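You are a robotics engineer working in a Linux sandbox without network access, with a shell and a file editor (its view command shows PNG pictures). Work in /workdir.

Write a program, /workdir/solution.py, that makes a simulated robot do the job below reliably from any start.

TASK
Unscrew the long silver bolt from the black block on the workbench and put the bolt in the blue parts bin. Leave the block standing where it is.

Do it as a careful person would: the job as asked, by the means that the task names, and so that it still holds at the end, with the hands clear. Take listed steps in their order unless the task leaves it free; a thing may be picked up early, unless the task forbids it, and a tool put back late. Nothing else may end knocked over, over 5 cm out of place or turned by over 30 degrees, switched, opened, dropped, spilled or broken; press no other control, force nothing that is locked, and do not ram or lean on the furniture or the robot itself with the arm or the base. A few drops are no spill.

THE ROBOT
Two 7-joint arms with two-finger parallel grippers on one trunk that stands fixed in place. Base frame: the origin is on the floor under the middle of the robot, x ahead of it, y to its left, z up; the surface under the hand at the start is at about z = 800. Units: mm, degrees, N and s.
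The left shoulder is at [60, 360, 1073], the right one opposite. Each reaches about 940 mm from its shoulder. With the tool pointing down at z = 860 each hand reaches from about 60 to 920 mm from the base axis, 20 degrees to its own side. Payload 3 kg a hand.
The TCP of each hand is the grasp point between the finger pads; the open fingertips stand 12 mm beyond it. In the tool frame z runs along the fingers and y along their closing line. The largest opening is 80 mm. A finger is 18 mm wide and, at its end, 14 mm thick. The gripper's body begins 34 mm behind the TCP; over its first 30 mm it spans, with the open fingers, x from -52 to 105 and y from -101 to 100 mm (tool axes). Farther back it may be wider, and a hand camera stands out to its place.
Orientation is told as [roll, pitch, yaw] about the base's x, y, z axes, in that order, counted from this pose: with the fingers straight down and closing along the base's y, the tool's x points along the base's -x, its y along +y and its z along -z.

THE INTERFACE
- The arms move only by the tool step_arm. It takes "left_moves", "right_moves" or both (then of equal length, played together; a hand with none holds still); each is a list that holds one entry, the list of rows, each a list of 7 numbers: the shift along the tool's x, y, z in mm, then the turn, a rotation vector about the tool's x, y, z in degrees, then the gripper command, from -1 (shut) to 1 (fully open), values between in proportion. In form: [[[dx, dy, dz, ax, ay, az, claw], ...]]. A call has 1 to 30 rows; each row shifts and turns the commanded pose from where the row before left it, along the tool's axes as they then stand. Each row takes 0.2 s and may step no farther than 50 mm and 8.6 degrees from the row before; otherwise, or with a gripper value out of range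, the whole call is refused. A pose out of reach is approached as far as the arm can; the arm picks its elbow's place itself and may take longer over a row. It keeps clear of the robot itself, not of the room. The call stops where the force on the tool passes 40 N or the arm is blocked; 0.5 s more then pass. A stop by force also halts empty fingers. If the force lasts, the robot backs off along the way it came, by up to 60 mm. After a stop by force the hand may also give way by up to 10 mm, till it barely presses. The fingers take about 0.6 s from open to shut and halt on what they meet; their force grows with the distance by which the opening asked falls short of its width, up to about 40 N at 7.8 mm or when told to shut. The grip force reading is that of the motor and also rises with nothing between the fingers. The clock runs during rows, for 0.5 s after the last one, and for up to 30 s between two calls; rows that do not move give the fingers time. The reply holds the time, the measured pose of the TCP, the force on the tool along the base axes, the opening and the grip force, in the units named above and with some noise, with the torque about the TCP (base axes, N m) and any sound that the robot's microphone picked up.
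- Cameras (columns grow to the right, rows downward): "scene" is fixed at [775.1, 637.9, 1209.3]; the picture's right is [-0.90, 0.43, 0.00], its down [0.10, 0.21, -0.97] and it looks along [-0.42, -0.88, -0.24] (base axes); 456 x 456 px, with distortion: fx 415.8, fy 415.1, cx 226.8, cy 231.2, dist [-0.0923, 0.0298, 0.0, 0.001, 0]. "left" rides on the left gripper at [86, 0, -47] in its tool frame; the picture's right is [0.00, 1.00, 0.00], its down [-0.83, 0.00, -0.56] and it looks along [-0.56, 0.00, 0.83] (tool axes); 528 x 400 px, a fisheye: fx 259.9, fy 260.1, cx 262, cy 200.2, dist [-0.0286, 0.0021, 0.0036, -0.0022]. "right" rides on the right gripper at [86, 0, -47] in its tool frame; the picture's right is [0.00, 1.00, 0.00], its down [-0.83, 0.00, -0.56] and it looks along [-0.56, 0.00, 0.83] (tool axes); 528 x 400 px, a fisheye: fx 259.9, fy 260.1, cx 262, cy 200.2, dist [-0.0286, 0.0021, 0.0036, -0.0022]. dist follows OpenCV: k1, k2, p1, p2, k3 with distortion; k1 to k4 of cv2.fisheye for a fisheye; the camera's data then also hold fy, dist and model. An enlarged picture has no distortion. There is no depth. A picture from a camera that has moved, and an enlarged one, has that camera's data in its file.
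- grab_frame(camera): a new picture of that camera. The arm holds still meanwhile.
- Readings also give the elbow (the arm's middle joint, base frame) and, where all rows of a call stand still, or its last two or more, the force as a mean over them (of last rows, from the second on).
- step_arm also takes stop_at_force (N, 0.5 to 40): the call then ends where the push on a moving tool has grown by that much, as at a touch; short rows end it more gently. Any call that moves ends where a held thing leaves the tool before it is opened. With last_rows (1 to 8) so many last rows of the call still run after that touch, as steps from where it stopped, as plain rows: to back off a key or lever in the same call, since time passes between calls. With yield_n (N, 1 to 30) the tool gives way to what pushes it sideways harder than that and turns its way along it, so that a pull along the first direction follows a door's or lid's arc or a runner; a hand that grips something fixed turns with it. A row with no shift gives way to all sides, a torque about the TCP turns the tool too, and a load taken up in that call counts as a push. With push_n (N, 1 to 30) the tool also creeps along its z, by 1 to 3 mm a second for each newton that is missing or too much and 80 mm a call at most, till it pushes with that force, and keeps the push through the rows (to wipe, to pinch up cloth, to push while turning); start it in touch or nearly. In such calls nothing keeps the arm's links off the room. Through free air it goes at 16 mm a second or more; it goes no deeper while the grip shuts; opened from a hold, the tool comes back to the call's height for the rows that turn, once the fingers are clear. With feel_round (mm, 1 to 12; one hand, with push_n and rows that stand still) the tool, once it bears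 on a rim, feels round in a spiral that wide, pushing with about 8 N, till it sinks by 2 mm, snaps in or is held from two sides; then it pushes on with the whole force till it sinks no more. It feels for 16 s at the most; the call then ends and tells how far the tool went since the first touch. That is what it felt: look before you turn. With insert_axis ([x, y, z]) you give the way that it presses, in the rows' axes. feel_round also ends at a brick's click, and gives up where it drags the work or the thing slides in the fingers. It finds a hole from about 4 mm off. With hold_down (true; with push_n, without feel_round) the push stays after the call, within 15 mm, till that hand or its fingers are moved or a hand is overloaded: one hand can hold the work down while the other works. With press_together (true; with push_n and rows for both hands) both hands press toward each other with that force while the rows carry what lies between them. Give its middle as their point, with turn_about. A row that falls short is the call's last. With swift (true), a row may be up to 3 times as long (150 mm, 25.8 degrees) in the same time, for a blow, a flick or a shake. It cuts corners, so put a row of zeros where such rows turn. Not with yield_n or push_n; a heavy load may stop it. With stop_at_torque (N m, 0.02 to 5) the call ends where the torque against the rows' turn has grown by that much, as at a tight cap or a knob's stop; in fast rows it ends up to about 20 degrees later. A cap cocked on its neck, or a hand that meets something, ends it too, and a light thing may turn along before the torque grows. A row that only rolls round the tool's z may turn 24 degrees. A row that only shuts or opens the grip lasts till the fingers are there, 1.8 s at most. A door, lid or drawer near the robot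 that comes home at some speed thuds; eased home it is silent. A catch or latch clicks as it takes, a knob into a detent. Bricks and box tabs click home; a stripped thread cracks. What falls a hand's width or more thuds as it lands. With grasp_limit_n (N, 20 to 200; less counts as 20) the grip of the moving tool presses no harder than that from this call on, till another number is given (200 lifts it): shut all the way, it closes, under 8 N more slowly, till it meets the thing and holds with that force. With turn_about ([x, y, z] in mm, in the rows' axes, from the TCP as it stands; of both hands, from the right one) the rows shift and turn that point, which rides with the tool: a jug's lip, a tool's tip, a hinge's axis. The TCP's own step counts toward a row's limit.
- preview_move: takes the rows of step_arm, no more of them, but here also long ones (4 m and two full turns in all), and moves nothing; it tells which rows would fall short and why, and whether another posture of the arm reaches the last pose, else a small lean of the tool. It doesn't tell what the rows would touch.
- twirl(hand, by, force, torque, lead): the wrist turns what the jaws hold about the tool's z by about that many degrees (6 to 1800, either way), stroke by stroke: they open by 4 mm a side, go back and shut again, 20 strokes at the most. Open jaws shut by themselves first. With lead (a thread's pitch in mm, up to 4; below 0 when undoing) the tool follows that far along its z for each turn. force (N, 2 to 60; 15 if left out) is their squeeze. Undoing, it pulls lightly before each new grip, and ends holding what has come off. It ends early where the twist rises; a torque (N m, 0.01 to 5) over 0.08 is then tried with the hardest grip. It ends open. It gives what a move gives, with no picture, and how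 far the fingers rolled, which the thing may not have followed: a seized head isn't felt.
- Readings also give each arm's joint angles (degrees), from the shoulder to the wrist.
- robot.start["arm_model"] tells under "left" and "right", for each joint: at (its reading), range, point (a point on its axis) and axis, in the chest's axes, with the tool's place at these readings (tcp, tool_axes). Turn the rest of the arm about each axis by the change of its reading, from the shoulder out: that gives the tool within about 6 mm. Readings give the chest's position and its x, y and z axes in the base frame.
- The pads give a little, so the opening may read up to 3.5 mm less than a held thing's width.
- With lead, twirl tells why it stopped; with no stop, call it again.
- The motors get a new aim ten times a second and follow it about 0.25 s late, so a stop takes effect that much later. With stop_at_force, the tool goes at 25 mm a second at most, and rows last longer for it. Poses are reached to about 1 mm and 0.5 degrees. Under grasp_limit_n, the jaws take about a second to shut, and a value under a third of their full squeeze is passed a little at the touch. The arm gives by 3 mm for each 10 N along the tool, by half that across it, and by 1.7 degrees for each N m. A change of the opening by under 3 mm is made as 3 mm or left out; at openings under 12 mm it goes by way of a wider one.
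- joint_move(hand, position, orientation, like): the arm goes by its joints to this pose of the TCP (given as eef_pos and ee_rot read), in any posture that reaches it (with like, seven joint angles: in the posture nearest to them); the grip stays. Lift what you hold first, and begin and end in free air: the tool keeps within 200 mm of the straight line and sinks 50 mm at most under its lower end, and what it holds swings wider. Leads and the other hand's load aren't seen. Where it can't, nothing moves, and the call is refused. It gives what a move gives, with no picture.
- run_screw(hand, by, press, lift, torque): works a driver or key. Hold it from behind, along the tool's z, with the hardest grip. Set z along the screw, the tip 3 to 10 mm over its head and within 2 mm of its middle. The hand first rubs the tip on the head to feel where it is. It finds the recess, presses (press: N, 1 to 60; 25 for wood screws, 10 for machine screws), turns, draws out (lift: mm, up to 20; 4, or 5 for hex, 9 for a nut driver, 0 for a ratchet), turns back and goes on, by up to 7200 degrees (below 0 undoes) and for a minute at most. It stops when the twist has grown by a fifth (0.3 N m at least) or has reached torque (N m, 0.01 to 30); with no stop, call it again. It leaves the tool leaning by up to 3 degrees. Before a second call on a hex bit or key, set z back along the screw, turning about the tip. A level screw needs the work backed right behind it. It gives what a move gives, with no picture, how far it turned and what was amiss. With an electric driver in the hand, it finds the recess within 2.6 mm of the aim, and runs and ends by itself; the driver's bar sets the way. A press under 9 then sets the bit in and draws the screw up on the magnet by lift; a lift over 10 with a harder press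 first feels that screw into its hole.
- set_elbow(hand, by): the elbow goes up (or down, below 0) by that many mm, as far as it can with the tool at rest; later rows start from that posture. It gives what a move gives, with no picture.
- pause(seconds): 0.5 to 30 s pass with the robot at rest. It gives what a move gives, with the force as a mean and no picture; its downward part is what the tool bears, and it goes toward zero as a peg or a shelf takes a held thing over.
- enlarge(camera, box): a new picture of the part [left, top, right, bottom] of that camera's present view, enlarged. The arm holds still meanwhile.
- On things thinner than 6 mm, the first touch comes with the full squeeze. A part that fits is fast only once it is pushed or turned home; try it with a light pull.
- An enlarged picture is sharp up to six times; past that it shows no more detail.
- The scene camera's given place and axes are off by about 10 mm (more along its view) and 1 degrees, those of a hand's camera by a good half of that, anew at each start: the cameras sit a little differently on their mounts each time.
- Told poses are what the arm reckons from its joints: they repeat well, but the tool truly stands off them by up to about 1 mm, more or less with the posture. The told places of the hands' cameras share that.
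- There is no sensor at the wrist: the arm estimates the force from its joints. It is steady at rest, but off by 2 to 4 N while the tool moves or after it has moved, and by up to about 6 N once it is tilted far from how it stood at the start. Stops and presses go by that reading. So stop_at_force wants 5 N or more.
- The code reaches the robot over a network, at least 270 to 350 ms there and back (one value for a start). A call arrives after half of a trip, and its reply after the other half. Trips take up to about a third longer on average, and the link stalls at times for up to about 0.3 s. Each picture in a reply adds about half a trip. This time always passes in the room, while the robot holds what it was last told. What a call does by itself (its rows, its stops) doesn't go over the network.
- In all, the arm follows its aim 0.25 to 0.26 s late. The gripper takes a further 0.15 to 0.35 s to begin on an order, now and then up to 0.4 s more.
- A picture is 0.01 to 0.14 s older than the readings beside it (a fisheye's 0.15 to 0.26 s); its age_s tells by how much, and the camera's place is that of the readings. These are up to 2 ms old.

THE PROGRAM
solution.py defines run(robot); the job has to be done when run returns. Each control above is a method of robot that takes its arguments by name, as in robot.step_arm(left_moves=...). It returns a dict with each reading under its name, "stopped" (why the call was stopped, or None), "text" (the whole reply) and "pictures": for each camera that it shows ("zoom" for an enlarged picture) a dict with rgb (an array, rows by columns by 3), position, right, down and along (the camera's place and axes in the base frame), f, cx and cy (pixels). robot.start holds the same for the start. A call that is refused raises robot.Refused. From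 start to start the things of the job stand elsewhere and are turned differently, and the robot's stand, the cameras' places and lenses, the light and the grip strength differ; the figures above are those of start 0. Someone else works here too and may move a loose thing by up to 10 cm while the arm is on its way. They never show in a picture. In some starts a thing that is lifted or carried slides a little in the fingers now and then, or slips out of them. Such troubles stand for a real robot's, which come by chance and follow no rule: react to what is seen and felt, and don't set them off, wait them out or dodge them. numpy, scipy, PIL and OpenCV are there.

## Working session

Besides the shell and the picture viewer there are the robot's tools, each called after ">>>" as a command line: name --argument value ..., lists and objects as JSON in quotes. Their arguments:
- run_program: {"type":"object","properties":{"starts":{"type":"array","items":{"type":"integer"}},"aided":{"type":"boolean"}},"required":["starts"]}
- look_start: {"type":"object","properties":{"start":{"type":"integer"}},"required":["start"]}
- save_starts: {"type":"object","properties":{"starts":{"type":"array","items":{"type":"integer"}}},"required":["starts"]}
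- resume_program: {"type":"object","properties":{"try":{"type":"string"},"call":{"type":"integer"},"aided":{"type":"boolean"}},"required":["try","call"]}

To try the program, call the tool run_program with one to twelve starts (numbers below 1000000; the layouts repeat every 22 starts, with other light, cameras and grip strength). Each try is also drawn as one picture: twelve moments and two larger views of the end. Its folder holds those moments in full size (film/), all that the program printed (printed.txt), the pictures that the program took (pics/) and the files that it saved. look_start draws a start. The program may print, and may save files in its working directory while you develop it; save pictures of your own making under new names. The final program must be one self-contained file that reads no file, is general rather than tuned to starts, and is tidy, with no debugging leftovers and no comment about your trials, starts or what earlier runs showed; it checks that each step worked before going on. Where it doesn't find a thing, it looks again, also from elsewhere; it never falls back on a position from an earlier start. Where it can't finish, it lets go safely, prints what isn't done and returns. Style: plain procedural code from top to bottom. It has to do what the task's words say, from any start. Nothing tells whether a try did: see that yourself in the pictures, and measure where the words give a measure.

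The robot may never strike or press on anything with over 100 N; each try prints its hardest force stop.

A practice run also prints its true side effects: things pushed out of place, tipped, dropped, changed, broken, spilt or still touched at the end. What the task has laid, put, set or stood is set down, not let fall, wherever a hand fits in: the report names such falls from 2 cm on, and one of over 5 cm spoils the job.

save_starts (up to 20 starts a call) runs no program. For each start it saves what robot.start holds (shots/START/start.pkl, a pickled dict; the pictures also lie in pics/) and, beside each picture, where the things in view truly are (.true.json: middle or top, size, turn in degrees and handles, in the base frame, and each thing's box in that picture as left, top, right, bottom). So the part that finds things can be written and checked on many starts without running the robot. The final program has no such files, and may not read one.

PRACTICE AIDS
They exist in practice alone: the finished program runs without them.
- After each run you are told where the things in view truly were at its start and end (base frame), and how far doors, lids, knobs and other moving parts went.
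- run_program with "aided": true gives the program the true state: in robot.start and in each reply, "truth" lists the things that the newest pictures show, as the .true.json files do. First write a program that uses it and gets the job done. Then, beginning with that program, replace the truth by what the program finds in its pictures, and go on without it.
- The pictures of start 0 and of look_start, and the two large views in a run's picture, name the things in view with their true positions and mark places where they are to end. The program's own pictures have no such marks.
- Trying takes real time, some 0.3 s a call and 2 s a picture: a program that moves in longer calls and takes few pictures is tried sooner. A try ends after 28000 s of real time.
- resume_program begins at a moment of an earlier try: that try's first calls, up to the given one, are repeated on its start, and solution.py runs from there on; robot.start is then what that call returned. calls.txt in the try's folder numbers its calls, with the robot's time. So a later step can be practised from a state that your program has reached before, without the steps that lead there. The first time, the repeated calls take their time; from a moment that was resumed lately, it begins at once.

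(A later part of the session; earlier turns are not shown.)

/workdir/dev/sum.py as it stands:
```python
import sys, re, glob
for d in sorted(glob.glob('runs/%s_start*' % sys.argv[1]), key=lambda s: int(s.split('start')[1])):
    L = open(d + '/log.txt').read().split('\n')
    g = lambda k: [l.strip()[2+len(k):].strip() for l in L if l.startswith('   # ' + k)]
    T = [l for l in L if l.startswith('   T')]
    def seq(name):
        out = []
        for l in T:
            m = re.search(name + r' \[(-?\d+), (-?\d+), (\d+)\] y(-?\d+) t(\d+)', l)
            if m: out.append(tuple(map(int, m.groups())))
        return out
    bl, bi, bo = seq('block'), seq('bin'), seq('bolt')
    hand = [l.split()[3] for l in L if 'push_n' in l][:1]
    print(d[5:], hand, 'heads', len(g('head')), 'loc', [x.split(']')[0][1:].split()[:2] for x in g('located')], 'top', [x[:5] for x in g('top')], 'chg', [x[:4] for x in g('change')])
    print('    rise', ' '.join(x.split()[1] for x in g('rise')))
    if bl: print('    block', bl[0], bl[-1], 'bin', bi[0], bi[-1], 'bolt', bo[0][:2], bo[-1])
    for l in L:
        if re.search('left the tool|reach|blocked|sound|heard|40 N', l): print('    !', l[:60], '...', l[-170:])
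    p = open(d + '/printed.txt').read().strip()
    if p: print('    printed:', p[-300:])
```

>>> run_program --starts '[0,1,2,3,4,5,6,7,8,9,10]' --aided true

```text
start 0: the program ran to its end; ended at 327 s after 131 calls; force stops 0; side effects: none; picture: runs/011_start0/film.png
truly, at the start (base frame, mm): long bolt middle [463.0, 82.0, 880.0], turned -90.0 degrees; parts bin middle [654.0, -297.0, 838.0], turned 27.0 degrees; test block middle [470.0, 100.0, 834.0], turned -90.0 degrees; dowel pin middle [522.0, -479.0, 831.0], turned -90.0 degrees; dowel pin middle [522.0, -507.0, 831.0], turned -90.0 degrees; dowel pin middle [522.0, -535.0, 831.0], turned -90.0 degrees; vise release button middle [816.0, 127.0, 848.0], slid to -0.0 (shut 0.0, open 6.0); pin rack middle [522.0, -535.0, 811.0], turned -90.0 degrees; parts bin middle [664.0, -490.0, 838.0], turned -90.0 degrees; medium bolt middle [652.0, -477.0, 807.0], turned -8.0 degrees; short bolt middle [671.0, -480.0, 814.0], turned -139.0 degrees; vise jaw middle [864.0, 196.0, 833.0], slid to 61.6 (shut 0.0, open 97.0)
truly, at the end (base frame, mm): long bolt middle [619.0, -281.0, 807.0], turned -109.0 degrees; parts bin middle [648.0, -284.0, 838.0], turned 27.0 degrees; parts bin middle [664.0, -490.0, 838.0], turned -90.0 degrees; short bolt middle [671.0, -480.0, 814.0], turned -139.0 degrees; short bolt middle [675.0, -478.0, 807.0], turned -123.0 degrees; medium bolt middle [652.0, -477.0, 807.0], turned -8.0 degrees; medium bolt middle [682.0, -484.0, 807.0], turned -124.0 degrees; short bolt middle [693.0, -497.0, 807.0], turned 131.0 degrees; medium bolt middle [714.0, -503.0, 807.0], turned -179.0 degrees; medium bolt middle [691.0, -513.0, 810.0], turned 48.0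 degrees; dowel pin middle [522.0, -479.0, 831.0], turned -90.0 degrees; dowel pin middle [522.0, -507.0, 831.0], turned -90.0 degrees; dowel pin middle [522.0, -535.0, 831.0], turned -90.0 degrees; hex nut middle [870.0, -508.0, 816.0], turned -90.0 degrees; pin rack middle [522.0, -535.0, 811.0], turned -90.0 degrees; vise handle middle [864.0, 14.0, 847.0], turned to 0.0 degrees (shut 0.0, open 360.0)
truly, parts that move: vise release button slides from 0 (shut) to 6 (open) mm: -0 at the start, -0 to -0 on the way, -0 at the end; vise jaw slides from 0 (shut) to 97 (open) mm: 61.6 at the start, 61.6 to 61.6 on the way, 61.6 at the end; vise handle turns from 0 (shut) to 360 (open) degrees: 0 at the start, 0 to 0 on the way, 0 at the end; silver housing bushing slides from 0 (shut) to 12 (open) mm: 0 at the start, 0 to 0 on the way, 0 at the end

start 1: the program ran to its end; ended at 316 s after 125 calls; force stops 0; side effects: none; picture: runs/011_start1/film.png
truly, at the start (base frame, mm): long bolt middle [512.0, 82.0, 880.0], turned -90.0 degrees; parts bin middle [708.0, -212.0, 838.0], turned -116.0 degrees; test block middle [520.0, 100.0, 834.0], turned -90.0 degrees; vise release button middle [865.0, 127.0, 848.0], slid to -0.0 (shut 0.0, open 6.0); dowel pin middle [572.0, -479.0, 831.0], turned -90.0 degrees; dowel pin middle [572.0, -507.0, 831.0], turned -90.0 degrees; medium bolt middle [693.0, -451.0, 807.0], turned -76.0 degrees; dowel pin middle [572.0, -535.0, 831.0], turned -90.0 degrees; vise jaw middle [914.0, 196.0, 833.0], slid to 61.6 (shut 0.0, open 97.0); parts bin middle [714.0, -490.0, 838.0], turned -90.0 degrees; medium bolt middle [702.0, -476.0, 807.0], turned -8.0 degrees; medium bolt middle [733.0, -458.0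, 807.0], turned -112.0 degrees; short bolt middle [721.0, -480.0, 814.0], turned -139.0 degrees; pin rack middle [572.0, -535.0, 811.0], turned -90.0 degrees; short bolt middle [725.0, -478.0, 807.0], turned -123.0 degrees; medium bolt middle [733.0, -484.0, 807.0], turned -124.0 degrees
truly, at the end (base frame, mm): long bolt middle [729.0, -245.0, 807.0], turned 147.0 degrees; parts bin middle [721.0, -220.0, 838.0], turned -114.0 degrees; vise handle middle [914.0, 14.0, 847.0], turned to 0.0 degrees (shut 0.0, open 360.0); medium bolt middle [693.0, -451.0, 807.0], turned -76.0 degrees; medium bolt middle [733.0, -458.0, 807.0], turned -112.0 degrees; short bolt middle [721.0, -480.0, 814.0], turned -139.0 degrees; parts bin middle [714.0, -490.0, 838.0], turned -90.0 degrees; short bolt middle [725.0, -478.0, 807.0], turned -123.0 degrees; medium bolt middle [702.0, -476.0, 807.0], turned -8.0 degrees; dowel pin middle [572.0, -479.0, 831.0], turned -90.0 degrees; vise release button middle [865.0, 127.0, 848.0], slid to -0.0 (shut 0.0, open 6.0); dowel pin middle [572.0, -507.0, 831.0], turned -90.0 degrees; test block middle [520.0, 100.0, 834.0], turned -92.0 degrees; dowel pin middle [572.0, -535.0, 831.0], turned -90.0 degrees; pin rack middle [572.0, -535.0, 811.0], turned -90.0 degrees; parts bin middle [714.0, -610.0, 838.0], turned -90.0 degrees
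truly, parts that move: vise release button slides from 0 (shut) to 6 (open) mm: -0 at the start, -0 to -0 on the way, -0 at the end; vise jaw slides from 0 (shut) to 97 (open) mm: 61.6 at the start, 61.6 to 61.6 on the way, 61.6 at the end; vise handle turns from 0 (shut) to 360 (open) degrees: 0 at the start, 0 to 0 on the way, 0 at the end

start 2: the program ran to its end; ended at 309 s after 122 calls; force stops 0; side effects: none; picture: runs/011_start2/film.png
truly, at the start (base frame, mm): long bolt middle [462.0, 132.0, 880.0], turned -90.0 degrees; parts bin middle [587.0, -221.0, 838.0], turned -66.0 degrees; test block middle [470.0, 150.0, 834.0], turned -90.0 degrees; dowel pin middle [522.0, -429.0, 831.0], turned -90.0 degrees; dowel pin middle [522.0, -457.0, 831.0], turned -90.0 degrees; dowel pin middle [522.0, -485.0, 831.0], turned -90.0 degrees; parts bin middle [664.0, -440.0, 838.0], turned -90.0 degrees; pin rack middle [522.0, -485.0, 811.0], turned -90.0 degrees; medium bolt middle [652.0, -426.0, 807.0], turned -8.0 degrees; short bolt middle [671.0, -430.0, 814.0], turned -139.0 degrees; medium bolt middle [683.0, -408.0, 807.0], turned -112.0 degrees; short bolt middle [675.0, -428.0, 807.0], turned -123.0 degrees; medium bolt middle [683.0, -434.0, 807.0], turned -124.0 degrees; medium bolt middle [691.0, -463.0, 810.0], turned 48.0 degrees; short bolt middle [694.0, -447.0, 807.0], turned 131.0 degrees; medium bolt middle [714.0, -452.0, 807.0], turned -179.0 degrees
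truly, at the end (base frame, mm): long bolt middle [579.0, -196.0, 807.0], turned 82.0 degrees; parts bin middle [587.0, -221.0, 838.0], turned -66.0 degrees; dowel pin middle [522.0, -429.0, 831.0], turned -90.0 degrees; parts bin middle [664.0, -440.0, 838.0], turned -90.0 degrees; dowel pin middle [522.0, -457.0, 831.0], turned -90.0 degrees; dowel pin middle [522.0, -485.0, 831.0], turned -90.0 degrees; pin rack middle [522.0, -485.0, 811.0], turned -90.0 degrees; test block middle [472.0, 151.0, 834.0], turned -90.0 degrees; parts bin middle [664.0, -560.0, 838.0], turned -90.0 degrees; vise handle middle [864.0, 64.0, 847.0], turned to 0.0 degrees (shut 0.0, open 360.0)
truly, parts that move: vise release button slides from 0 (shut) to 6 (open) mm: -0 at the start, -0 to -0 on the way, -0 at the end; vise handle turns from 0 (shut) to 360 (open) degrees: 0 at the start, 0 to 0 on the way, 0 at the end; vise jaw slides from 0 (shut) to 97 (open) mm: 61.6 at the start, 61.6 to 61.6 on the way, 61.6 at the end; silver housing bushing slides from 0 (shut) to 12 (open) mm: 0 at the start, 0 to 0 on the way, 0 at the end

start 3: the program ran to its end; ended at 325 s after 134 calls; force stops 0; side effects: none; picture: runs/011_start3/film.png
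truly, at the start (base frame, mm): long bolt middle [463.0, 82.0, 880.0], turned -90.0 degrees; parts bin middle [379.0, -33.0, 838.0], turned 24.0 degrees; test block middle [470.0, 100.0, 834.0], turned -90.0 degrees; vise release button middle [816.0, 127.0, 848.0], slid to -0.0 (shut 0.0, open 6.0); vise handle middle [864.0, 14.0, 847.0], turned to 0.0 degrees (shut 0.0, open 360.0); vise jaw middle [864.0, 196.0, 833.0], slid to 61.6 (shut 0.0, open 97.0)
truly, at the end (base frame, mm): long bolt middle [304.0, -96.0, 807.0], turned -174.0 degrees; parts bin middle [320.0, -83.0, 838.0], turned 23.0 degrees; test block middle [470.0, 99.0, 834.0], turned -88.0 degrees; dowel pin middle [522.0, -479.0, 831.0], turned -90.0 degrees; dowel pin middle [522.0, -507.0, 831.0], turned -90.0 degrees; dowel pin middle [522.0, -535.0, 831.0], turned -90.0 degrees; pin rack middle [522.0, -535.0, 811.0], turned -90.0 degrees; silver housing bushing middle [520.0, -680.0, 829.0], slid to 0.0 (shut 0.0, open 12.0)
truly, parts that move: vise release button slides from 0 (shut) to 6 (open) mm: -0 at the start, -0 to -0 on the way, -0 at the end; vise handle turns from 0 (shut) to 360 (open) degrees: 0 at the start, 0 to 0 on the way, 0 at the end; vise jaw slides from 0 (shut) to 97 (open) mm: 61.6 at the start, 61.6 to 61.6 on the way, 61.6 at the end; silver housing bushing slides from 0 (shut) to 12 (open) mm: 0 at the start, 0 to 0 on the way, 0 at the end

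start 4: the program ran to its end; ended at 297 s after 122 calls; force stops 0; side effects: none; picture: runs/011_start4/film.png
truly, at the start (base frame, mm): long bolt middle [463.0, 132.0, 880.0], turned -90.0 degrees; parts bin middle [672.0, 35.0, 838.0], turned 174.0 degrees; test block middle [470.0, 150.0, 834.0], turned -90.0 degrees; vise release button middle [816.0, 177.0, 848.0], slid to -0.0 (shut 0.0, open 6.0)
truly, at the end (base frame, mm): long bolt middle [591.0, 64.0, 804.0], turned 57.0 degrees; parts bin middle [672.0, 35.0, 838.0], turned 174.0 degrees; test block middle [470.0, 150.0, 834.0], turned -89.0 degrees; vise release button middle [816.0, 177.0, 848.0], slid to -0.0 (shut 0.0, open 6.0); vise handle middle [864.0, 64.0, 847.0], turned to 0.0 degrees (shut 0.0, open 360.0); vise jaw middle [864.0, 246.0, 833.0], slid to 61.6 (shut 0.0, open 97.0); dowel pin middle [522.0, -485.0, 831.0], turned -90.0 degrees; dowel pin middle [522.0, -457.0, 831.0], turned -90.0 degrees; dowel pin middle [522.0, -429.0, 831.0], turned -90.0 degrees; pin rack middle [522.0, -485.0, 811.0], turned -90.0 degrees; silver housing bushing middle [520.0, -630.0, 829.0], slid to 0.0 (shut 0.0, open 12.0); bearing housing middle [520.0, -630.0, 812.0], turned -90.0 degrees; red housing bushing middle [520.0, -695.0, 829.0], slid to 0.0 (shut 0.0, open 12.0)
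truly, parts that move: vise release button slides from 0 (shut) to 6 (open) mm: -0 at the start, -0 to -0 on the way, -0 at the end; silver housing bushing slides from 0 (shut) to 12 (open) mm: 0 at the start, 0 to 0 on the way, 0 at the end; red housing bushing slides from 0 (shut) to 12 (open) mm: 0 at the start, 0 to 0 on the way, 0 at the end; vise handle turns from 0 (shut) to 360 (open) degrees: 0 at the start, 0 to 0 on the way, 0 at the end; vise jaw slides from 0 (shut) to 97 (open) mm: 61.6 at the start, 61.6 to 61.6 on the way, 61.6 at the end
slipped

start 5: the program ran to its end; ended at 298 s after 120 calls; force stops 0; side effects: bolt is still touched; picture: runs/011_start5/film.png
truly, at the start (base frame, mm): long bolt middle [463.0, 82.0, 880.0], turned -90.0 degrees; parts bin middle [661.0, -7.0, 838.0], turned -25.0 degrees; test block middle [470.0, 100.0, 834.0], turned -90.0 degrees; dowel pin middle [522.0, -479.0, 831.0], turned -90.0 degrees; vise release button middle [816.0, 127.0, 848.0], slid to -0.0 (shut 0.0, open 6.0)
truly, at the end (base frame, mm): long bolt middle [663.0, -1.0, 918.0], turned 96.0 degrees; parts bin middle [661.0, -7.0, 838.0], turned -25.0 degrees; vise release button middle [816.0, 127.0, 848.0], slid to -0.0 (shut 0.0, open 6.0); vise handle middle [864.0, 14.0, 847.0], turned to 0.0 degrees (shut 0.0, open 360.0); test block middle [472.0, 100.0, 834.0], turned -92.0 degrees; vise jaw middle [864.0, 196.0, 833.0], slid to 61.6 (shut 0.0, open 97.0)
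truly, parts that move: vise release button slides from 0 (shut) to 6 (open) mm: -0 at the start, -0 to -0 on the way, -0 at the end; vise handle turns from 0 (shut) to 360 (open) degrees: 0 at the start, 0 to 0 on the way, 0 at the end; vise jaw slides from 0 (shut) to 97 (open) mm: 61.6 at the start, 61.6 to 61.6 on the way, 61.6 at the end
Not done: the blue bin wasn't found again

start 6: the program ran to its end; ended at 318 s after 124 calls; force stops 0; side effects: none; picture: runs/011_start6/film.png
truly, at the start (base frame, mm): long bolt middle [462.0, 32.0, 880.0], turned -90.0 degrees; parts bin middle [669.0, -192.0, 838.0], turned -4.0 degrees; vise release button middle [815.0, 77.0, 848.0], slid to -0.0 (shut 0.0, open 6.0); test block middle [470.0, 50.0, 834.0], turned -90.0 degrees; vise jaw middle [864.0, 146.0, 833.0], slid to 61.6 (shut 0.0, open 97.0); vise handle middle [864.0, -36.0, 847.0], turned to 0.0 degrees (shut 0.0, open 360.0); dowel pin middle [522.0, -529.0, 831.0], turned -90.0 degrees
truly, at the end (base frame, mm): long bolt middle [692.0, -198.0, 807.0], turned 18.0 degrees; parts bin middle [669.0, -192.0, 838.0], turned -4.0 degrees; vise handle middle [864.0, -36.0, 847.0], turned to 0.0 degrees (shut 0.0, open 360.0); vise release button middle [815.0, 77.0, 848.0], slid to -0.0 (shut 0.0, open 6.0); test block middle [470.0, 51.0, 834.0], turned -91.0 degrees; parts bin middle [664.0, -540.0, 838.0], turned -90.0 degrees; vise jaw middle [864.0, 146.0, 833.0], slid to 61.6 (shut 0.0, open 97.0); dowel pin middle [522.0, -529.0, 831.0], turned -90.0 degrees; dowel pin middle [522.0, -557.0, 831.0], turned -90.0 degrees; hex nut middle [870.0, -558.0, 816.0], turned -90.0 degrees
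truly, parts that move: vise release button slides from 0 (shut) to 6 (open) mm: -0 at the start, -0 to -0 on the way, -0 at the end; vise jaw slides from 0 (shut) to 97 (open) mm: 61.6 at the start, 61.6 to 61.6 on the way, 61.6 at the end; vise handle turns from 0 (shut) to 360 (open) degrees: 0 at the start, 0 to 0 on the way, 0 at the end

start 7: the program ran to its end; ended at 299 s after 120 calls; force stops 0; side effects: none; picture: runs/011_start7/film.png
truly, at the start (base frame, mm): long bolt middle [462.0, 132.0, 880.0], turned -90.0 degrees; parts bin middle [568.0, -139.0, 838.0], turned -60.0 degrees; test block middle [470.0, 150.0, 834.0], turned -90.0 degrees; dowel pin middle [522.0, -429.0, 831.0], turned -90.0 degrees; medium bolt middle [643.0, -401.0, 807.0], turned -76.0 degrees; parts bin middle [664.0, -440.0, 838.0], turned -90.0 degrees; dowel pin middle [522.0, -457.0, 831.0], turned -90.0 degrees; medium bolt middle [683.0, -408.0, 807.0], turned -112.0 degrees; short bolt middle [671.0, -430.0, 814.0], turned -139.0 degrees; medium bolt middle [652.0, -426.0, 807.0], turned -8.0 degrees; short bolt middle [675.0, -428.0, 807.0], turned -123.0 degrees; medium bolt middle [683.0, -434.0, 807.0], turned -124.0 degrees; dowel pin middle [522.0, -485.0, 831.0], turned -90.0 degrees; short bolt middle [694.0, -447.0, 807.0], turned 131.0 degrees; medium bolt middle [691.0, -463.0, 810.0], turned 48.0 degrees; medium bolt middle [714.0, -452.0, 807.0], turned -179.0 degrees
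truly, at the end (base frame, mm): long bolt middle [465.0, 28.0, 804.0], turned 132.0 degrees; parts bin middle [568.0, -139.0, 838.0], turned -60.0 degrees; test block middle [473.0, 151.0, 834.0], turned -96.0 degrees; vise release button middle [815.0, 177.0, 848.0], slid to -0.0 (shut 0.0, open 6.0); vise handle middle [864.0, 64.0, 847.0], turned to 0.0 degrees (shut 0.0, open 360.0)
truly, parts that move: vise release button slides from 0 (shut) to 6 (open) mm: -0 at the start, -0 to -0 on the way, -0 at the end; vise jaw slides from 0 (shut) to 97 (open) mm: 61.6 at the start, 61.6 to 61.6 on the way, 61.6 at the end; vise handle turns from 0 (shut) to 360 (open) degrees: 0 at the start, 0 to 0 on the way, 0 at the end
slipped

start 8: the program ran to its end; ended at 334 s after 148 calls; force stops 0; side effects: bolt is still touched; picture: runs/011_start8/film.png
truly, at the start (base frame, mm): long bolt middle [463.0, 32.0, 880.0], turned -90.0 degrees; parts bin middle [497.0, -237.0, 838.0], turned 51.0 degrees; test block middle [470.0, 50.0, 834.0], turned -90.0 degrees; dowel pin middle [522.0, -529.0, 831.0], turned -90.0 degrees; dowel pin middle [522.0, -557.0, 831.0], turned -90.0 degrees; vise release button middle [816.0, 77.0, 848.0], slid to -0.0 (shut 0.0, open 6.0); dowel pin middle [522.0, -585.0, 831.0], turned -90.0 degrees; pin rack middle [522.0, -585.0, 811.0], turned -90.0 degrees; parts bin middle [664.0, -540.0, 838.0], turned -90.0 degrees; medium bolt middle [652.0, -527.0, 807.0], turned -8.0 degrees
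truly, at the end (base frame, mm): long bolt middle [503.0, -227.0, 1080.0], turned 141.0 degrees; parts bin middle [497.0, -237.0, 838.0], turned 51.0 degrees; test block middle [470.0, 49.0, 834.0], turned -91.0 degrees; dowel pin middle [522.0, -529.0, 831.0], turned -90.0 degrees; dowel pin middle [522.0, -557.0, 831.0], turned -90.0 degrees; parts bin middle [664.0, -540.0, 838.0], turned -90.0 degrees; medium bolt middle [652.0, -527.0, 807.0], turned -8.0 degrees; short bolt middle [671.0, -530.0, 814.0], turned -139.0 degrees; dowel pin middle [522.0, -585.0, 831.0], turned -90.0 degrees
truly, parts that move: vise release button slides from 0 (shut) to 6 (open) mm: -0 at the start, -0 to -0 on the way, -0 at the end; vise handle turns from 0 (shut) to 360 (open) degrees: 0 at the start, 0 to 0 on the way, 0 at the end; vise jaw slides from 0 (shut) to 97 (open) mm: 61.6 at the start, 61.6 to 61.6 on the way, 61.6 at the end
Not done: the blue bin wasn't found again

start 9: the program ran to its end; ended at 310 s after 122 calls; force stops 0; side effects: none; picture: runs/011_start9/film.png
truly, at the start (base frame, mm): long bolt middle [513.0, 82.0, 880.0], turned -90.0 degrees; parts bin middle [552.0, -96.0, 838.0], turned -7.0 degrees; test block middle [520.0, 100.0, 834.0], turned -90.0 degrees; vise release button middle [866.0, 127.0, 848.0], slid to -0.0 (shut 0.0, open 6.0); vise jaw middle [914.0, 196.0, 833.0], slid to 61.6 (shut 0.0, open 97.0); dowel pin middle [572.0, -479.0, 831.0], turned -90.0 degrees; dowel pin middle [572.0, -507.0, 831.0], turned -90.0 degrees; dowel pin middle [572.0, -535.0, 831.0], turned -90.0 degrees
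truly, at the end (base frame, mm): long bolt middle [529.0, -100.0, 807.0], turned -16.0 degrees; parts bin middle [552.0, -96.0, 838.0], turned -7.0 degrees; test block middle [521.0, 101.0, 834.0], turned -90.0 degrees; vise handle middle [914.0, 14.0, 847.0], turned to 0.0 degrees (shut 0.0, open 360.0); vise release button middle [866.0, 127.0, 848.0], slid to -0.0 (shut 0.0, open 6.0); dowel pin middle [572.0, -479.0, 831.0], turned -90.0 degrees; dowel pin middle [572.0, -507.0, 831.0], turned -90.0 degrees; parts bin middle [714.0, -490.0, 838.0], turned -90.0 degrees
truly, parts that move: vise release button slides from 0 (shut) to 6 (open) mm: -0 at the start, -0 to -0 on the way, -0 at the end; vise jaw slides from 0 (shut) to 97 (open) mm: 61.6 at the start, 61.6 to 61.6 on the way, 61.6 at the end; vise handle turns from 0 (shut) to 360 (open) degrees: 0 at the start, 0 to 0 on the way, 0 at the end

start 10: the program ran to its end; ended at 335 s after 135 calls; force stops 0; side effects: none; picture: runs/011_start10/film.png
truly, at the start (base frame, mm): long bolt middle [513.0, 132.0, 880.0], turned -90.0 degrees; parts bin middle [430.0, -12.0, 838.0], turned -68.0 degrees; test block middle [520.0, 150.0, 834.0], turned -90.0 degrees; dowel pin middle [572.0, -429.0, 831.0], turned -90.0 degrees; parts bin middle [714.0, -440.0, 838.0], turned -90.0 degrees; short bolt middle [721.0, -430.0, 814.0], turned -139.0 degrees; dowel pin middle [572.0, -457.0, 831.0], turned -90.0 degrees; medium bolt middle [702.0, -427.0, 807.0], turned -8.0 degrees; vise release button middle [866.0, 177.0, 848.0], slid to -0.0 (shut 0.0, open 6.0); medium bolt middle [732.0, -435.0, 807.0], turned -124.0 degrees; short bolt middle [743.0, -447.0, 807.0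], turned 131.0 degrees; dowel pin middle [572.0, -485.0, 831.0], turned -90.0 degrees; medium bolt middle [741.0, -463.0, 810.0], turned 48.0 degrees; medium bolt middle [764.0, -453.0, 807.0], turned -179.0 degrees; pin rack middle [572.0, -485.0, 811.0], turned -90.0 degrees; vise jaw middle [914.0, 246.0, 833.0], slid to 61.6 (shut 0.0, open 97.0)
truly, at the end (base frame, mm): long bolt middle [448.0, -4.0, 807.0], turned 99.0 degrees; parts bin middle [437.0, -8.0, 838.0], turned -69.0 degrees; test block middle [521.0, 149.0, 834.0], turned -88.0 degrees; dowel pin middle [572.0, -485.0, 831.0], turned -90.0 degrees; dowel pin middle [572.0, -457.0, 831.0], turned -90.0 degrees; dowel pin middle [572.0, -429.0, 831.0], turned -90.0 degrees; pin rack middle [572.0, -485.0, 811.0], turned -90.0 degrees; silver housing bushing middle [570.0, -630.0, 829.0], slid to 0.0 (shut 0.0, open 12.0)
truly, parts that move: vise release button slides from 0 (shut) to 6 (open) mm: -0 at the start, -0 to -0 on the way, -0 at the end; vise jaw slides from 0 (shut) to 97 (open) mm: 61.6 at the start, 61.6 to 61.6 on the way, 61.6 at the end; silver housing bushing slides from 0 (shut) to 12 (open) mm: 0 at the start, 0 to 0 on the way, 0 at the end; vise handle turns from 0 (shut) to 360 (open) degrees: 0 at the start, 0 to 0 on the way, 0 at the end
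```

```bash
cd /workdir && python3 dev/sum.py 011
```

```text
011_start0 ['r'] heads 7 loc [['4.6158e+02', '8.1650e+01']] top ['904.6'] chg ['0.17']
    rise 0.1 0.3 0.6 0.6 0.4 0.9 0.7 0.7 0.8 0.6 0.6 0.5 0.3
    block (470, 100, 834, -90, 0) (470, 99, 834, -91, 0) bin (654, -297, 838, 27, 0) (648, -284, 838, 27, 0) bolt (463, 82) (619, -281, 807, -109, 87)
011_start1 ['r'] heads 6 loc [['511.88', '81.93']] top ['904.6'] chg ['0.14']
    rise -0.1 -0.3 -0.1 -0.3 -0.3 -0.2 -0.3 -0.2 -0.4 -0.2 -0.3 -0.4 -0.6
    block (520, 100, 834, -90, 0) (520, 100, 834, -92, 0) bin (708, -212, 838, -116, 0) (721, -220, 838, -114, 0) bolt (512, 82) (729, -245, 807, 147, 87)
011_start2 ['r'] heads 5 loc [['4.6353e+02', '1.3330e+02']] top ['904.5'] chg ['0.16']
    rise -0.1 0.4 0.2 0.2 0.3 0.5 0.3 0.4 0.4 0.0 0.3 0.2 0.2
    block (470, 150, 834, -90, 0) (472, 151, 834, -90, 0) bin (587, -221, 838, -66, 0) (587, -221, 838, -66, 0) bolt (462, 132) (579, -196, 807, 82, 87)
011_start3 ['l'] heads 6 loc [['462.25', '81.55']] top ['904.5'] chg ['0.09']
    rise 0.0 0.0 0.4 0.4 0.4 0.3 0.3 0.5 0.4 0.5 0.2 0.4 0.2
    block (470, 100, 834, -90, 0) (470, 99, 834, -88, 0) bin (379, -33, 838, 24, 0) (320, -83, 838, 23, 0) bolt (463, 82) (304, -96, 807, -174, 87)
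011_start4 ['l'] heads 6 loc [['462.19', '132.86']] top ['904.4'] chg ['0.09']
    rise 0.1 0.2 0.1 0.6 0.4 0.3 0.2 0.6 0.2 0.3 0.3 0.2 -0.1
    block (470, 150, 834, -90, 0) (470, 150, 834, -89, 0) bin (672, 35, 838, 174, 0) (672, 35, 838, 174, 0) bolt (463, 132) (591, 64, 804, 57, 87)
    ! 119 294.8 step_arm l {'left_moves': 9} [622.7, 60.4, 938.4]  ... , 938.4] [0.2, 0.4, 11.9] F [-0.4, 0.9, -1.3] o 0.0 29.8 j7 45.0   stopped in row 7 (left hand): the held thing left the tool; the commanded pose is now the measured one 
    printed: slipped
011_start5 ['r'] heads 4 loc [['4.6302e+02', '8.3730e+01']] top ['904.7'] chg ['0.20']
    rise 0.1 0.2 0.3 0.2 0.2 0.2 0.0 0.2 0.0 0.0 0.4 0.1
    block (470, 100, 834, -90, 0) (472, 100, 834, -92, 0) bin (661, -7, 838, -25, 0) (661, -7, 838, -25, 0) bolt (463, 82) (663, -1, 918, 96, 1)
    printed: Not done: the blue bin wasn't found again
011_start6 ['r'] heads 5 loc [['4.6196e+02', '3.3330e+01']] top ['904.4'] chg ['0.17']
    rise 0.1 0.6 0.6 0.3 0.6 0.4 0.9 0.5 0.4 0.7 0.5 0.6 0.2
    block (470, 50, 834, -90, 0) (470, 51, 834, -91, 0) bin (669, -192, 838, -4, 0) (669, -192, 838, -4, 0) bolt (462, 32) (692, -198, 807, 18, 87)
011_start7 ['r'] heads 7 loc [['462.62', '133.02']] top ['904.5'] chg ['0.13']
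    rise -0.5 0.7 0.8 0.2 0.2 0.2 0.3 0.6 0.6 0.4 0.5 0.8 0.2
    block (470, 150, 834, -90, 0) (473, 151, 834, -96, 0) bin (568, -139, 838, -60, 0) (568, -139, 838, -60, 0) bolt (462, 132) (465, 28, 804, 132, 87)
    ! 117 296.4 step_arm r {'right_moves': 16} [500.9, 10.9, 940.9 ... 0.9] [0.0, 0.2, -176.6] F [1.5, 0.7, -0.7] o 0.0 24.9 j7 -129.6   stopped in row 8 (right hand): the held thing left the tool; the commanded pose is now the measured one 
    printed: slipped
011_start8 ['r'] heads 7 loc [['461.83', '31.9']] top ['904.5'] chg ['0.14']
    rise 0.0 -1.0 -0.2 -0.5 -0.2 -0.6 -2.0 0.0 0.0 -0.4 -1.1 0.0 -2.4
    block (470, 50, 834, -90, 0) (470, 49, 834, -91, 0) bin (497, -237, 838, 51, 0) (497, -237, 838, 51, 0) bolt (463, 32) (503, -227, 1080, 141, 1)
    printed: Not done: the blue bin wasn't found again
011_start9 ['r'] heads 5 loc [['5.1343e+02', '8.3320e+01']] top ['904.6'] chg ['0.16']
    rise 0.0 0.3 0.3 0.3 0.4 0.1 0.2 0.3 0.3 0.2 0.3 0.3 0.0
    block (520, 100, 834, -90, 0) (521, 101, 834, -90, 0) bin (552, -96, 838, -7, 0) (552, -96, 838, -7, 0) bolt (513, 82) (529, -100, 807, -16, 87)
011_start10 ['l'] heads 6 loc [['512.96', '132.']] top ['903.8'] chg ['0.11']
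    rise 0.2 0.7 1.2 0.6 0.6 0.6 0.4 0.5 0.6 0.4 0.7 0.6 0.5 0.2
    block (520, 150, 834, -90, 0) (521, 149, 834, -88, 0) bin (430, -12, 838, -68, 0) (437, -8, 838, -69, 0) bolt (513, 132) (448, -4, 807, 99, 87)
```

```bash
cd /workdir && for s in 5 8; do echo == $s; awk '/change/{p=1} p' runs/011_start$s/log.txt | grep -v "# lag" | cut -c1-220 | head -60; done
```

```text
== 5
22 43.5 step_arm r {'right_moves': 18, 'stop_at_force': 5} [463.5, 83.9, 916.7] [0.1, 0.1, -0.1] F [-0.3, -0.2, 0.9] o 0.0 18.4 j7 51.9   stopped in row 17 (right hand): the force on the tool changed by as much as was as
   # top 904.7
23 44.5 step_arm r {'right_moves': 1} [463.4, 83.7, 926.6] [0.1, 0.1, -0.1] F [-1.9, -0.4, -0.3] o 0.0 18.2 j7 51.6    
24 46.6 step_arm r {'right_moves': 3} [463.4, 83.8, 926.8] [0.1, 0.1, -0.1] F [-2.1, -0.5, -0.2] o 22.0 0.0 j7 51.6    
25 48.4 step_arm r {'right_moves': 1, 'stop_at_force': 8} [463.1, 84.1, 902.9] [0.1, 0.1, -0.1] F [-2.0, 0.0, 0.2] o 22.0 0.0 j7 52.2    
26 grab_frame r {}
   T bolt [463, 82, 880] y-90 t0; bin [661, -7, 838] y-25 t0; block [470, 100, 834] y-90 t0
   # fit 8 [474.  102.  272.3] [1.6, inf, inf]
27 51.0 step_arm r {'right_moves': 3} [463.2, 83.9, 903.1] [0.2, 0.1, -0.1] F [-2.3, -0.6, -0.1] o 10.3 25.3 j7 52.2    
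28 57.7 step_arm r {'right_moves': 29, 'push_n': 8} [463.8, 83.5, 903.2] [-0.1, 0.1, -120.1] F [-2.8, -2.5, 10.1] o 10.3 25.0 j7 -169.3    
   # rise 240 0.1
29 59.8 step_arm r {'right_moves': 3} [463.8, 83.3, 903.2] [-0.1, 0.0, -120.1] F [-1.4, 0.3, 1.0] o 21.3 0.1 j7 -169.3    
30 66.7 step_arm r {'right_moves': 30} [463.5, 83.7, 899.5] [0.1, 0.1, 0.0] F [-1.1, -0.2, 1.3] o 21.3 0.0 j7 52.1    
31 67.8 step_arm r {'right_moves': 1} [463.3, 83.3, 903.9] [0.1, 0.1, 0.2] F [-0.8, 0.2, 0.2] o 21.3 0.0 j7 51.8    
32 grab_frame r {}
   T bolt [464, 83, 881] y150 t0; bin [661, -7, 838] y-25 t0; block [471, 101, 834] y-89 t0
   # fit 8 [475.2 102.5 272.6] [1.5, inf, inf]
33 70.3 step_arm r {'right_moves': 3} [463.2, 83.4, 903.8] [0.0, 0.1, 0.3] F [-0.5, 0.7, 0.5] o 10.3 25.4 j7 51.9    
34 77.0 step_arm r {'right_moves': 29, 'push_n': 8} [464.1, 84.5, 904.0] [0.2, 0.1, -119.9] F [1.4, 1.9, 8.4] o 10.3 24.7 j7 -169.5    
   # rise 240 0.2
35 79.2 step_arm r {'right_moves': 3} [464.2, 84.1, 903.9] [0.2, 0.0, -119.9] F [-1.3, -0.1, -0.1] o 21.3 0.1 j7 -169.5    
36 86.0 step_arm r {'right_moves': 30} [462.7, 83.4, 900.1] [-0.1, 0.0, 7.9] F [-0.9, -0.1, 0.1] o 21.3 0.1 j7 44.8    
37 87.2 step_arm r {'right_moves': 1} [462.6, 83.9, 899.8] [-0.1, 0.1, 0.2] F [0.2, -0.4, -0.4] o 21.3 0.1 j7 52.0    
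38 88.2 step_arm r {'right_moves': 1} [462.8, 83.5, 904.5] [-0.1, 0.0, 0.4] F [-1.3, -1.0, 0.6] o 21.3 0.1 j7 51.8    
39 grab_frame r {}
   T bolt [464, 82, 881] y30 t0; bin [661, -7, 838] y-25 t0; block [471, 100, 834] y-90 t0
   # fit 8 [475.3 102.  272.3] [1.6, inf, inf]
40 91.0 step_arm r {'right_moves': 3} [462.7, 83.3, 904.3] [-0.1, 0.0, 0.4] F [-1.8, -1.7, 0.4] o 10.3 25.8 j7 51.8    
41 97.7 step_arm r {'right_moves': 29, 'push_n': 8} [464.3, 84.4, 904.6] [0.1, 0.1, -120.1] F [0.4, 1.4, 8.2] o 10.3 25.2 j7 -169.5    
   # rise 240 0.3
42 99.8 step_arm r {'right_moves': 3} [464.4, 84.1, 904.6] [0.1, 0.0, -120.0] F [-0.7, -0.6, 0.7] o 21.3 0.0 j7 -169.6    
43 106.8 step_arm r {'right_moves': 30} [463.1, 82.8, 900.7] [-0.1, 0.2, 0.2] F [-1.3, -0.5, 0.2] o 21.3 0.0 j7 51.9    
44 107.9 step_arm r {'right_moves': 1} [462.7, 83.9, 904.8] [-0.1, 0.2, 0.4] F [-0.3, -1.5, -0.2] o 21.3 0.1 j7 51.7    
45 grab_frame r {}
   T bolt [464, 83, 882] y-91 t0; bin [661, -7, 838] y-25 t0; block [471, 100, 834] y-90 t0
   # fit 8 [474.9 102.1 272.1] [1.5, inf, inf]
46 110.6 step_arm r {'right_moves': 3} [462.7, 83.7, 904.6] [-0.1, 0.2, 0.4] F [-0.3, -1.8, -0.1] o 10.3 25.0 j7 51.6    
47 117.3 step_arm r {'right_moves': 29, 'push_n': 8} [464.0, 84.7, 904.8] [0.3, 0.4, -119.9] F [-0.5, 1.8, 7.7] o 10.3 25.0 j7 -169.5    
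   # rise 240 0.2
48 119.6 step_arm r {'right_moves': 3} [464.2, 84.5, 904.8] [0.3, 0.3, -120.0] F [-3.3, -0.2, -0.6] o 21.3 0.0 j7 -169.5    
49 126.5 step_arm r {'right_moves': 30} [463.7, 83.6, 900.7] [-0.2, 0.1, 0.1] F [-1.2, -0.3, -0.2] o 21.3 0.1 j7 52.0    
50 127.5 step_arm r {'right_moves': 1} [462.3, 83.3, 905.6] [-0.2, 0.1, 0.4] F [-0.6, 0.9, -0.1] o 21.3 0.0 j7 51.7    
51 grab_frame r {}
   T bolt [464, 83, 883] y150 t0; bin [661, -7, 838] y-25 t0; block [471, 100, 834] y-90 t0
   # fit 8 [475.4 102.4  92.1] [1.6, inf, inf]
52 130.1 step_arm r {'right_moves': 3} [462.4, 83.5, 905.7] [-0.3, 0.1, 0.4] F [-0.6, 1.3, -0.1] o 10.3 25.0 j7 51.8    
53 136.9 step_arm r {'right_moves': 29, 'push_n': 8} [464.3, 85.0, 905.9] [0.2, 0.4, -119.9] F [0.4, 1.3, 6.6] o 10.3 25.4 j7 -169.7    
   # rise 240 0.2
54 139.0 step_arm r {'right_moves': 3} [464.5, 84.6, 905.9] [0.1, 0.2, -120.0] F [-1.9, -0.9, -0.3] o 21.3 0.1 j7 -169.8    
55 146.0 step_arm r {'right_moves': 30} [462.8, 83.7, 902.0] [-0.3, 0.2, 0.1] F [-1.6, -0.1, 0.6] o 21.3 0.1 j7 52.1    
56 147.1 step_arm r {'right_moves': 1} [462.8, 83.8, 907.0] [-0.3, 0.2, 0.3] F [-2.1, 0.6, -0.2] o 21.3 0.1 j7 51.7    
57 grab_frame r {}
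   T bolt [464, 83, 884] y30 t0; bin [661, -7, 838] y-25 t0; block [472, 100, 834] y-91 t0
   # fit 8 [475.6 102.3 272.1] [1.6, inf, inf]
58 149.7 step_arm r {'right_moves': 3} [462.7, 83.7, 906.9] [-0.1, -0.3, 0.3] F [-1.4, -0.6, -0.1] o 10.3 25.0 j7 52.0    
59 156.5 step_arm r {'right_moves': 29, 'push_n': 8} [464.2, 84.5, 907.1] [0.1, 0.2, -119.7] F [0.8, 1.9, 8.3] o 10.3 24.8 j7 -170.3    
   # rise 240 0.2
60 158.6 step_arm r {'right_moves': 3} [464.2, 84.7, 907.1] [0.1, 0.1, -119.7] F [-0.6, -0.3, 0.2] o 21.3 0.0 j7 -170.3    
61 165.5 step_arm r {'right_moves': 30} [462.9, 83.7, 902.7] [0.0, -0.2, 7.7] F [-2.2, 0.0, -0.5] o 21.3 0.2 j7 45.0    
62 166.5 step_arm r {'right_moves': 1} [462.9, 83.8, 902.7] [0.0, -0.2, 0.2] F [-1.4, -0.4, -1.0] o 21.3 0.0 j7 52.0    
== 8
28 47.7 step_arm r {'right_moves': 18, 'stop_at_force': 5} [461.9, 31.6, 916.5] [-0.3, 0.0, -0.1] F [-1.0, -0.2, 1.0] o 0.0 18.1 j7 49.2   stopped in row 17 (right hand): the force on the tool changed by as much as was a
   # top 904.5
29 48.8 step_arm r {'right_moves': 1} [461.7, 31.7, 926.0] [-0.3, 0.0, -0.1] F [-0.5, -0.5, -0.6] o 0.0 17.7 j7 48.9    
30 50.6 step_arm r {'right_moves': 3} [461.7, 31.6, 926.1] [0.2, 0.2, -0.1] F [0.1, -1.2, -0.7] o 22.1 0.0 j7 48.3    
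31 52.4 step_arm r {'right_moves': 1, 'stop_at_force': 8} [462.1, 31.4, 903.1] [0.2, 0.2, -0.1] F [0.8, -0.4, 1.7] o 22.1 0.0 j7 49.1    
32 grab_frame r {}
   T bolt [463, 32, 880] y-90 t0; bin [497, -237, 838] y51 t0; block [470, 50, 834] y-90 t0
   # fit 8 [468.2  55.1  91.7] [1.2, inf, inf]
33 54.9 step_arm r {'right_moves': 3} [461.7, 32.1, 902.5] [-0.1, 0.1, -0.1] F [0.4, -0.2, 1.1] o 10.4 22.7 j7 49.5    
34 57.9 step_arm r {'right_moves': 11, 'push_n': 8} [462.1, 31.8, 902.5] [-0.3, -0.1, 59.5] F [-1.9, -2.2, 8.0] o 10.4 22.8 j7 -6.9    
   # rise 60 0.0
35 60.0 step_arm r {'right_moves': 3} [462.0, 31.7, 902.5] [-0.2, 0.0, 59.8] F [0.1, 0.4, 1.4] o 21.4 0.0 j7 -7.3    
36 62.5 step_arm r {'right_moves': 8} [461.5, 31.6, 899.0] [0.0, 0.0, -0.2] F [1.5, 1.1, -0.6] o 21.4 0.1 j7 49.7    
37 63.5 step_arm r {'right_moves': 1} [461.3, 31.5, 903.1] [-0.1, 0.0, 0.0] F [1.3, 0.9, -1.3] o 21.4 0.1 j7 49.3    
38 grab_frame r {}
   T bolt [462, 32, 880] y-30 t0; bin [497, -237, 838] y51 t0; block [470, 49, 834] y-90 t0
   # fit 8 [467.7  54.7 271.6] [1.2, inf, inf]
39 65.9 step_arm r {'right_moves': 3} [461.4, 31.7, 903.1] [-0.1, 0.0, 0.0] F [1.4, 1.6, -1.1] o 10.4 23.1 j7 49.4    
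40 72.6 step_arm r {'right_moves': 29, 'push_n': 8} [462.6, 33.0, 902.1] [0.1, 0.3, -120.1] F [1.3, 1.4, 7.2] o 10.4 22.8 j7 -173.7    
   # rise 240 -1.0
41 74.9 step_arm r {'right_moves': 3} [462.6, 32.9, 902.1] [0.0, 0.1, -120.2] F [-0.1, 0.8, -0.1] o 21.4 0.1 j7 -173.7    
42 81.7 step_arm r {'right_moves': 30} [461.9, 31.8, 898.8] [-0.1, -0.1, -0.2] F [-1.8, -0.7, 0.8] o 21.4 0.0 j7 49.6    
43 82.8 step_arm r {'right_moves': 1} [461.6, 31.8, 903.5] [-0.1, -0.1, 0.0] F [-1.2, -0.4, 0.8] o 21.4 0.1 j7 49.2    
44 grab_frame r {}
   T bolt [462, 32, 881] y-151 t0; bin [497, -237, 838] y51 t0; block [470, 49, 834] y-90 t0
   # fit 8 [467.6  54.9 271.5] [1.2, inf, inf]
45 85.2 step_arm r {'right_moves': 3} [461.6, 32.1, 903.8] [-0.2, -0.1, 0.0] F [-1.3, 0.4, 0.7] o 10.4 23.9 j7 49.3    
46 91.8 step_arm r {'right_moves': 29, 'push_n': 8} [462.5, 33.0, 903.6] [-0.1, 0.0, -120.0] F [-1.6, -0.4, 6.9] o 10.4 23.0 j7 -174.6    
   # rise 240 -0.2
47 94.1 step_arm r {'right_moves': 3} [462.4, 32.9, 903.6] [-0.1, 0.0, -120.0] F [-2.2, -0.1, 0.0] o 21.4 0.0 j7 -174.6    
48 101.2 step_arm r {'right_moves': 30} [462.0, 32.4, 900.8] [0.1, 0.0, 7.7] F [-1.2, -0.1, -0.8] o 21.4 0.0 j7 41.6    
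49 102.3 step_arm r {'right_moves': 1} [461.9, 32.5, 900.7] [0.2, 0.1, 0.0] F [-1.3, -0.6, 0.3] o 21.4 0.0 j7 48.9    
50 103.3 step_arm r {'right_moves': 1} [461.3, 32.0, 904.4] [0.2, 0.1, 0.1] F [-0.3, -0.7, -1.9] o 21.4 0.0 j7 48.7    
51 grab_frame r {}
   T bolt [462, 32, 882] y90 t0; bin [497, -237, 838] y51 t0; block [470, 49, 834] y-90 t0
   # fit 8 [467.8  54.5 271.5] [1.2, inf, inf]
52 105.8 step_arm r {'right_moves': 3} [461.4, 32.1, 904.4] [0.1, 0.1, 0.1] F [-0.3, -0.3, -1.9] o 10.4 22.8 j7 48.7    
53 112.5 step_arm r {'right_moves': 29, 'push_n': 8} [462.4, 32.3, 903.9] [0.1, 0.1, -120.3] F [0.5, 1.1, 6.9] o 10.4 22.9 j7 -174.4    
   # rise 240 -0.5
54 114.6 step_arm r {'right_moves': 3} [462.5, 32.3, 903.9] [0.0, 0.0, -120.2] F [0.2, 1.3, 0.2] o 21.4 0.2 j7 -174.6    
55 121.5 step_arm r {'right_moves': 30} [461.9, 31.2, 900.4] [0.1, 0.1, -0.4] F [-2.6, 0.6, -0.8] o 21.4 0.0 j7 49.2    
56 122.6 step_arm r {'right_moves': 1} [461.6, 31.3, 905.3] [0.1, 0.1, -0.1] F [-1.6, -0.6, -0.7] o 21.4 0.1 j7 48.8    
57 grab_frame r {}
   T bolt [462, 32, 883] y-31 t0; bin [497, -237, 838] y51 t0; block [470, 49, 834] y-90 t0
   # fit 8 [467.8  54.4 271.6] [1.2, inf, inf]
58 125.1 step_arm r {'right_moves': 3} [461.7, 31.4, 905.2] [0.0, 0.1, -0.1] F [-1.4, 0.1, -0.8] o 10.4 22.6 j7 48.9    
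59 131.8 step_arm r {'right_moves': 29, 'push_n': 8} [462.4, 32.5, 905.0] [0.2, 0.1, -119.9] F [0.2, -0.8, 8.1] o 10.4 23.3 j7 -175.2    
   # rise 240 -0.2
60 134.1 step_arm r {'right_moves': 3} [462.5, 32.4, 905.0] [0.2, 0.0, -119.9] F [0.1, -0.9, 1.7] o 21.4 0.0 j7 -175.2    
61 140.9 step_arm r {'right_moves': 30} [461.7, 31.7, 901.1] [0.1, 0.3, 7.8] F [-0.2, 0.7, 0.4] o 21.4 0.1 j7 41.1    
62 142.0 step_arm r {'right_moves': 1} [461.7, 31.7, 901.4] [-0.3, 0.1, -0.2] F [-0.3, -0.4, 0.2] o 21.4 0.0 j7 49.3    
63 143.1 step_arm r {'right_moves': 1} [461.5, 31.7, 905.9] [-0.3, 0.1, 0.0] F [-0.4, -0.4, -0.3] o 21.4 0.0 j7 48.9    
64 grab_frame r {}
   T bolt [462, 32, 883] y-150 t0; bin [497, -237, 838] y51 t0; block [470, 49, 834] y-90 t0
   # fit 8 [467.8  54.1 271.4] [1.2, inf, inf]
65 145.5 step_arm r {'right_moves': 3} [461.5, 31.8, 905.8] [0.1, 0.3, 0.0] F [-0.3, 0.2, -1.3] o 10.4 23.2 j7 48.4    
66 152.2 step_arm r {'right_moves': 29, 'push_n': 8} [462.8, 32.4, 905.2] [0.0, 0.1, -119.8] F [0.6, -1.8, 10.2] o 10.4 22.8 j7 -175.6    
   # rise 240 -0.6
67 154.4 step_arm r {'right_moves': 3} [462.9, 32.2, 905.2] [0.0, 0.0, -119.8] F [0.5, -1.4, 1.2] o 21.4 0.1 j7 -175.6    
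68 161.3 step_arm r {'right_moves': 30} [461.9, 31.9, 901.5] [-0.1, 0.0, 7.8] F [1.4, 0.0, 2.4] o 21.4 0.2 j7 41.4    
```

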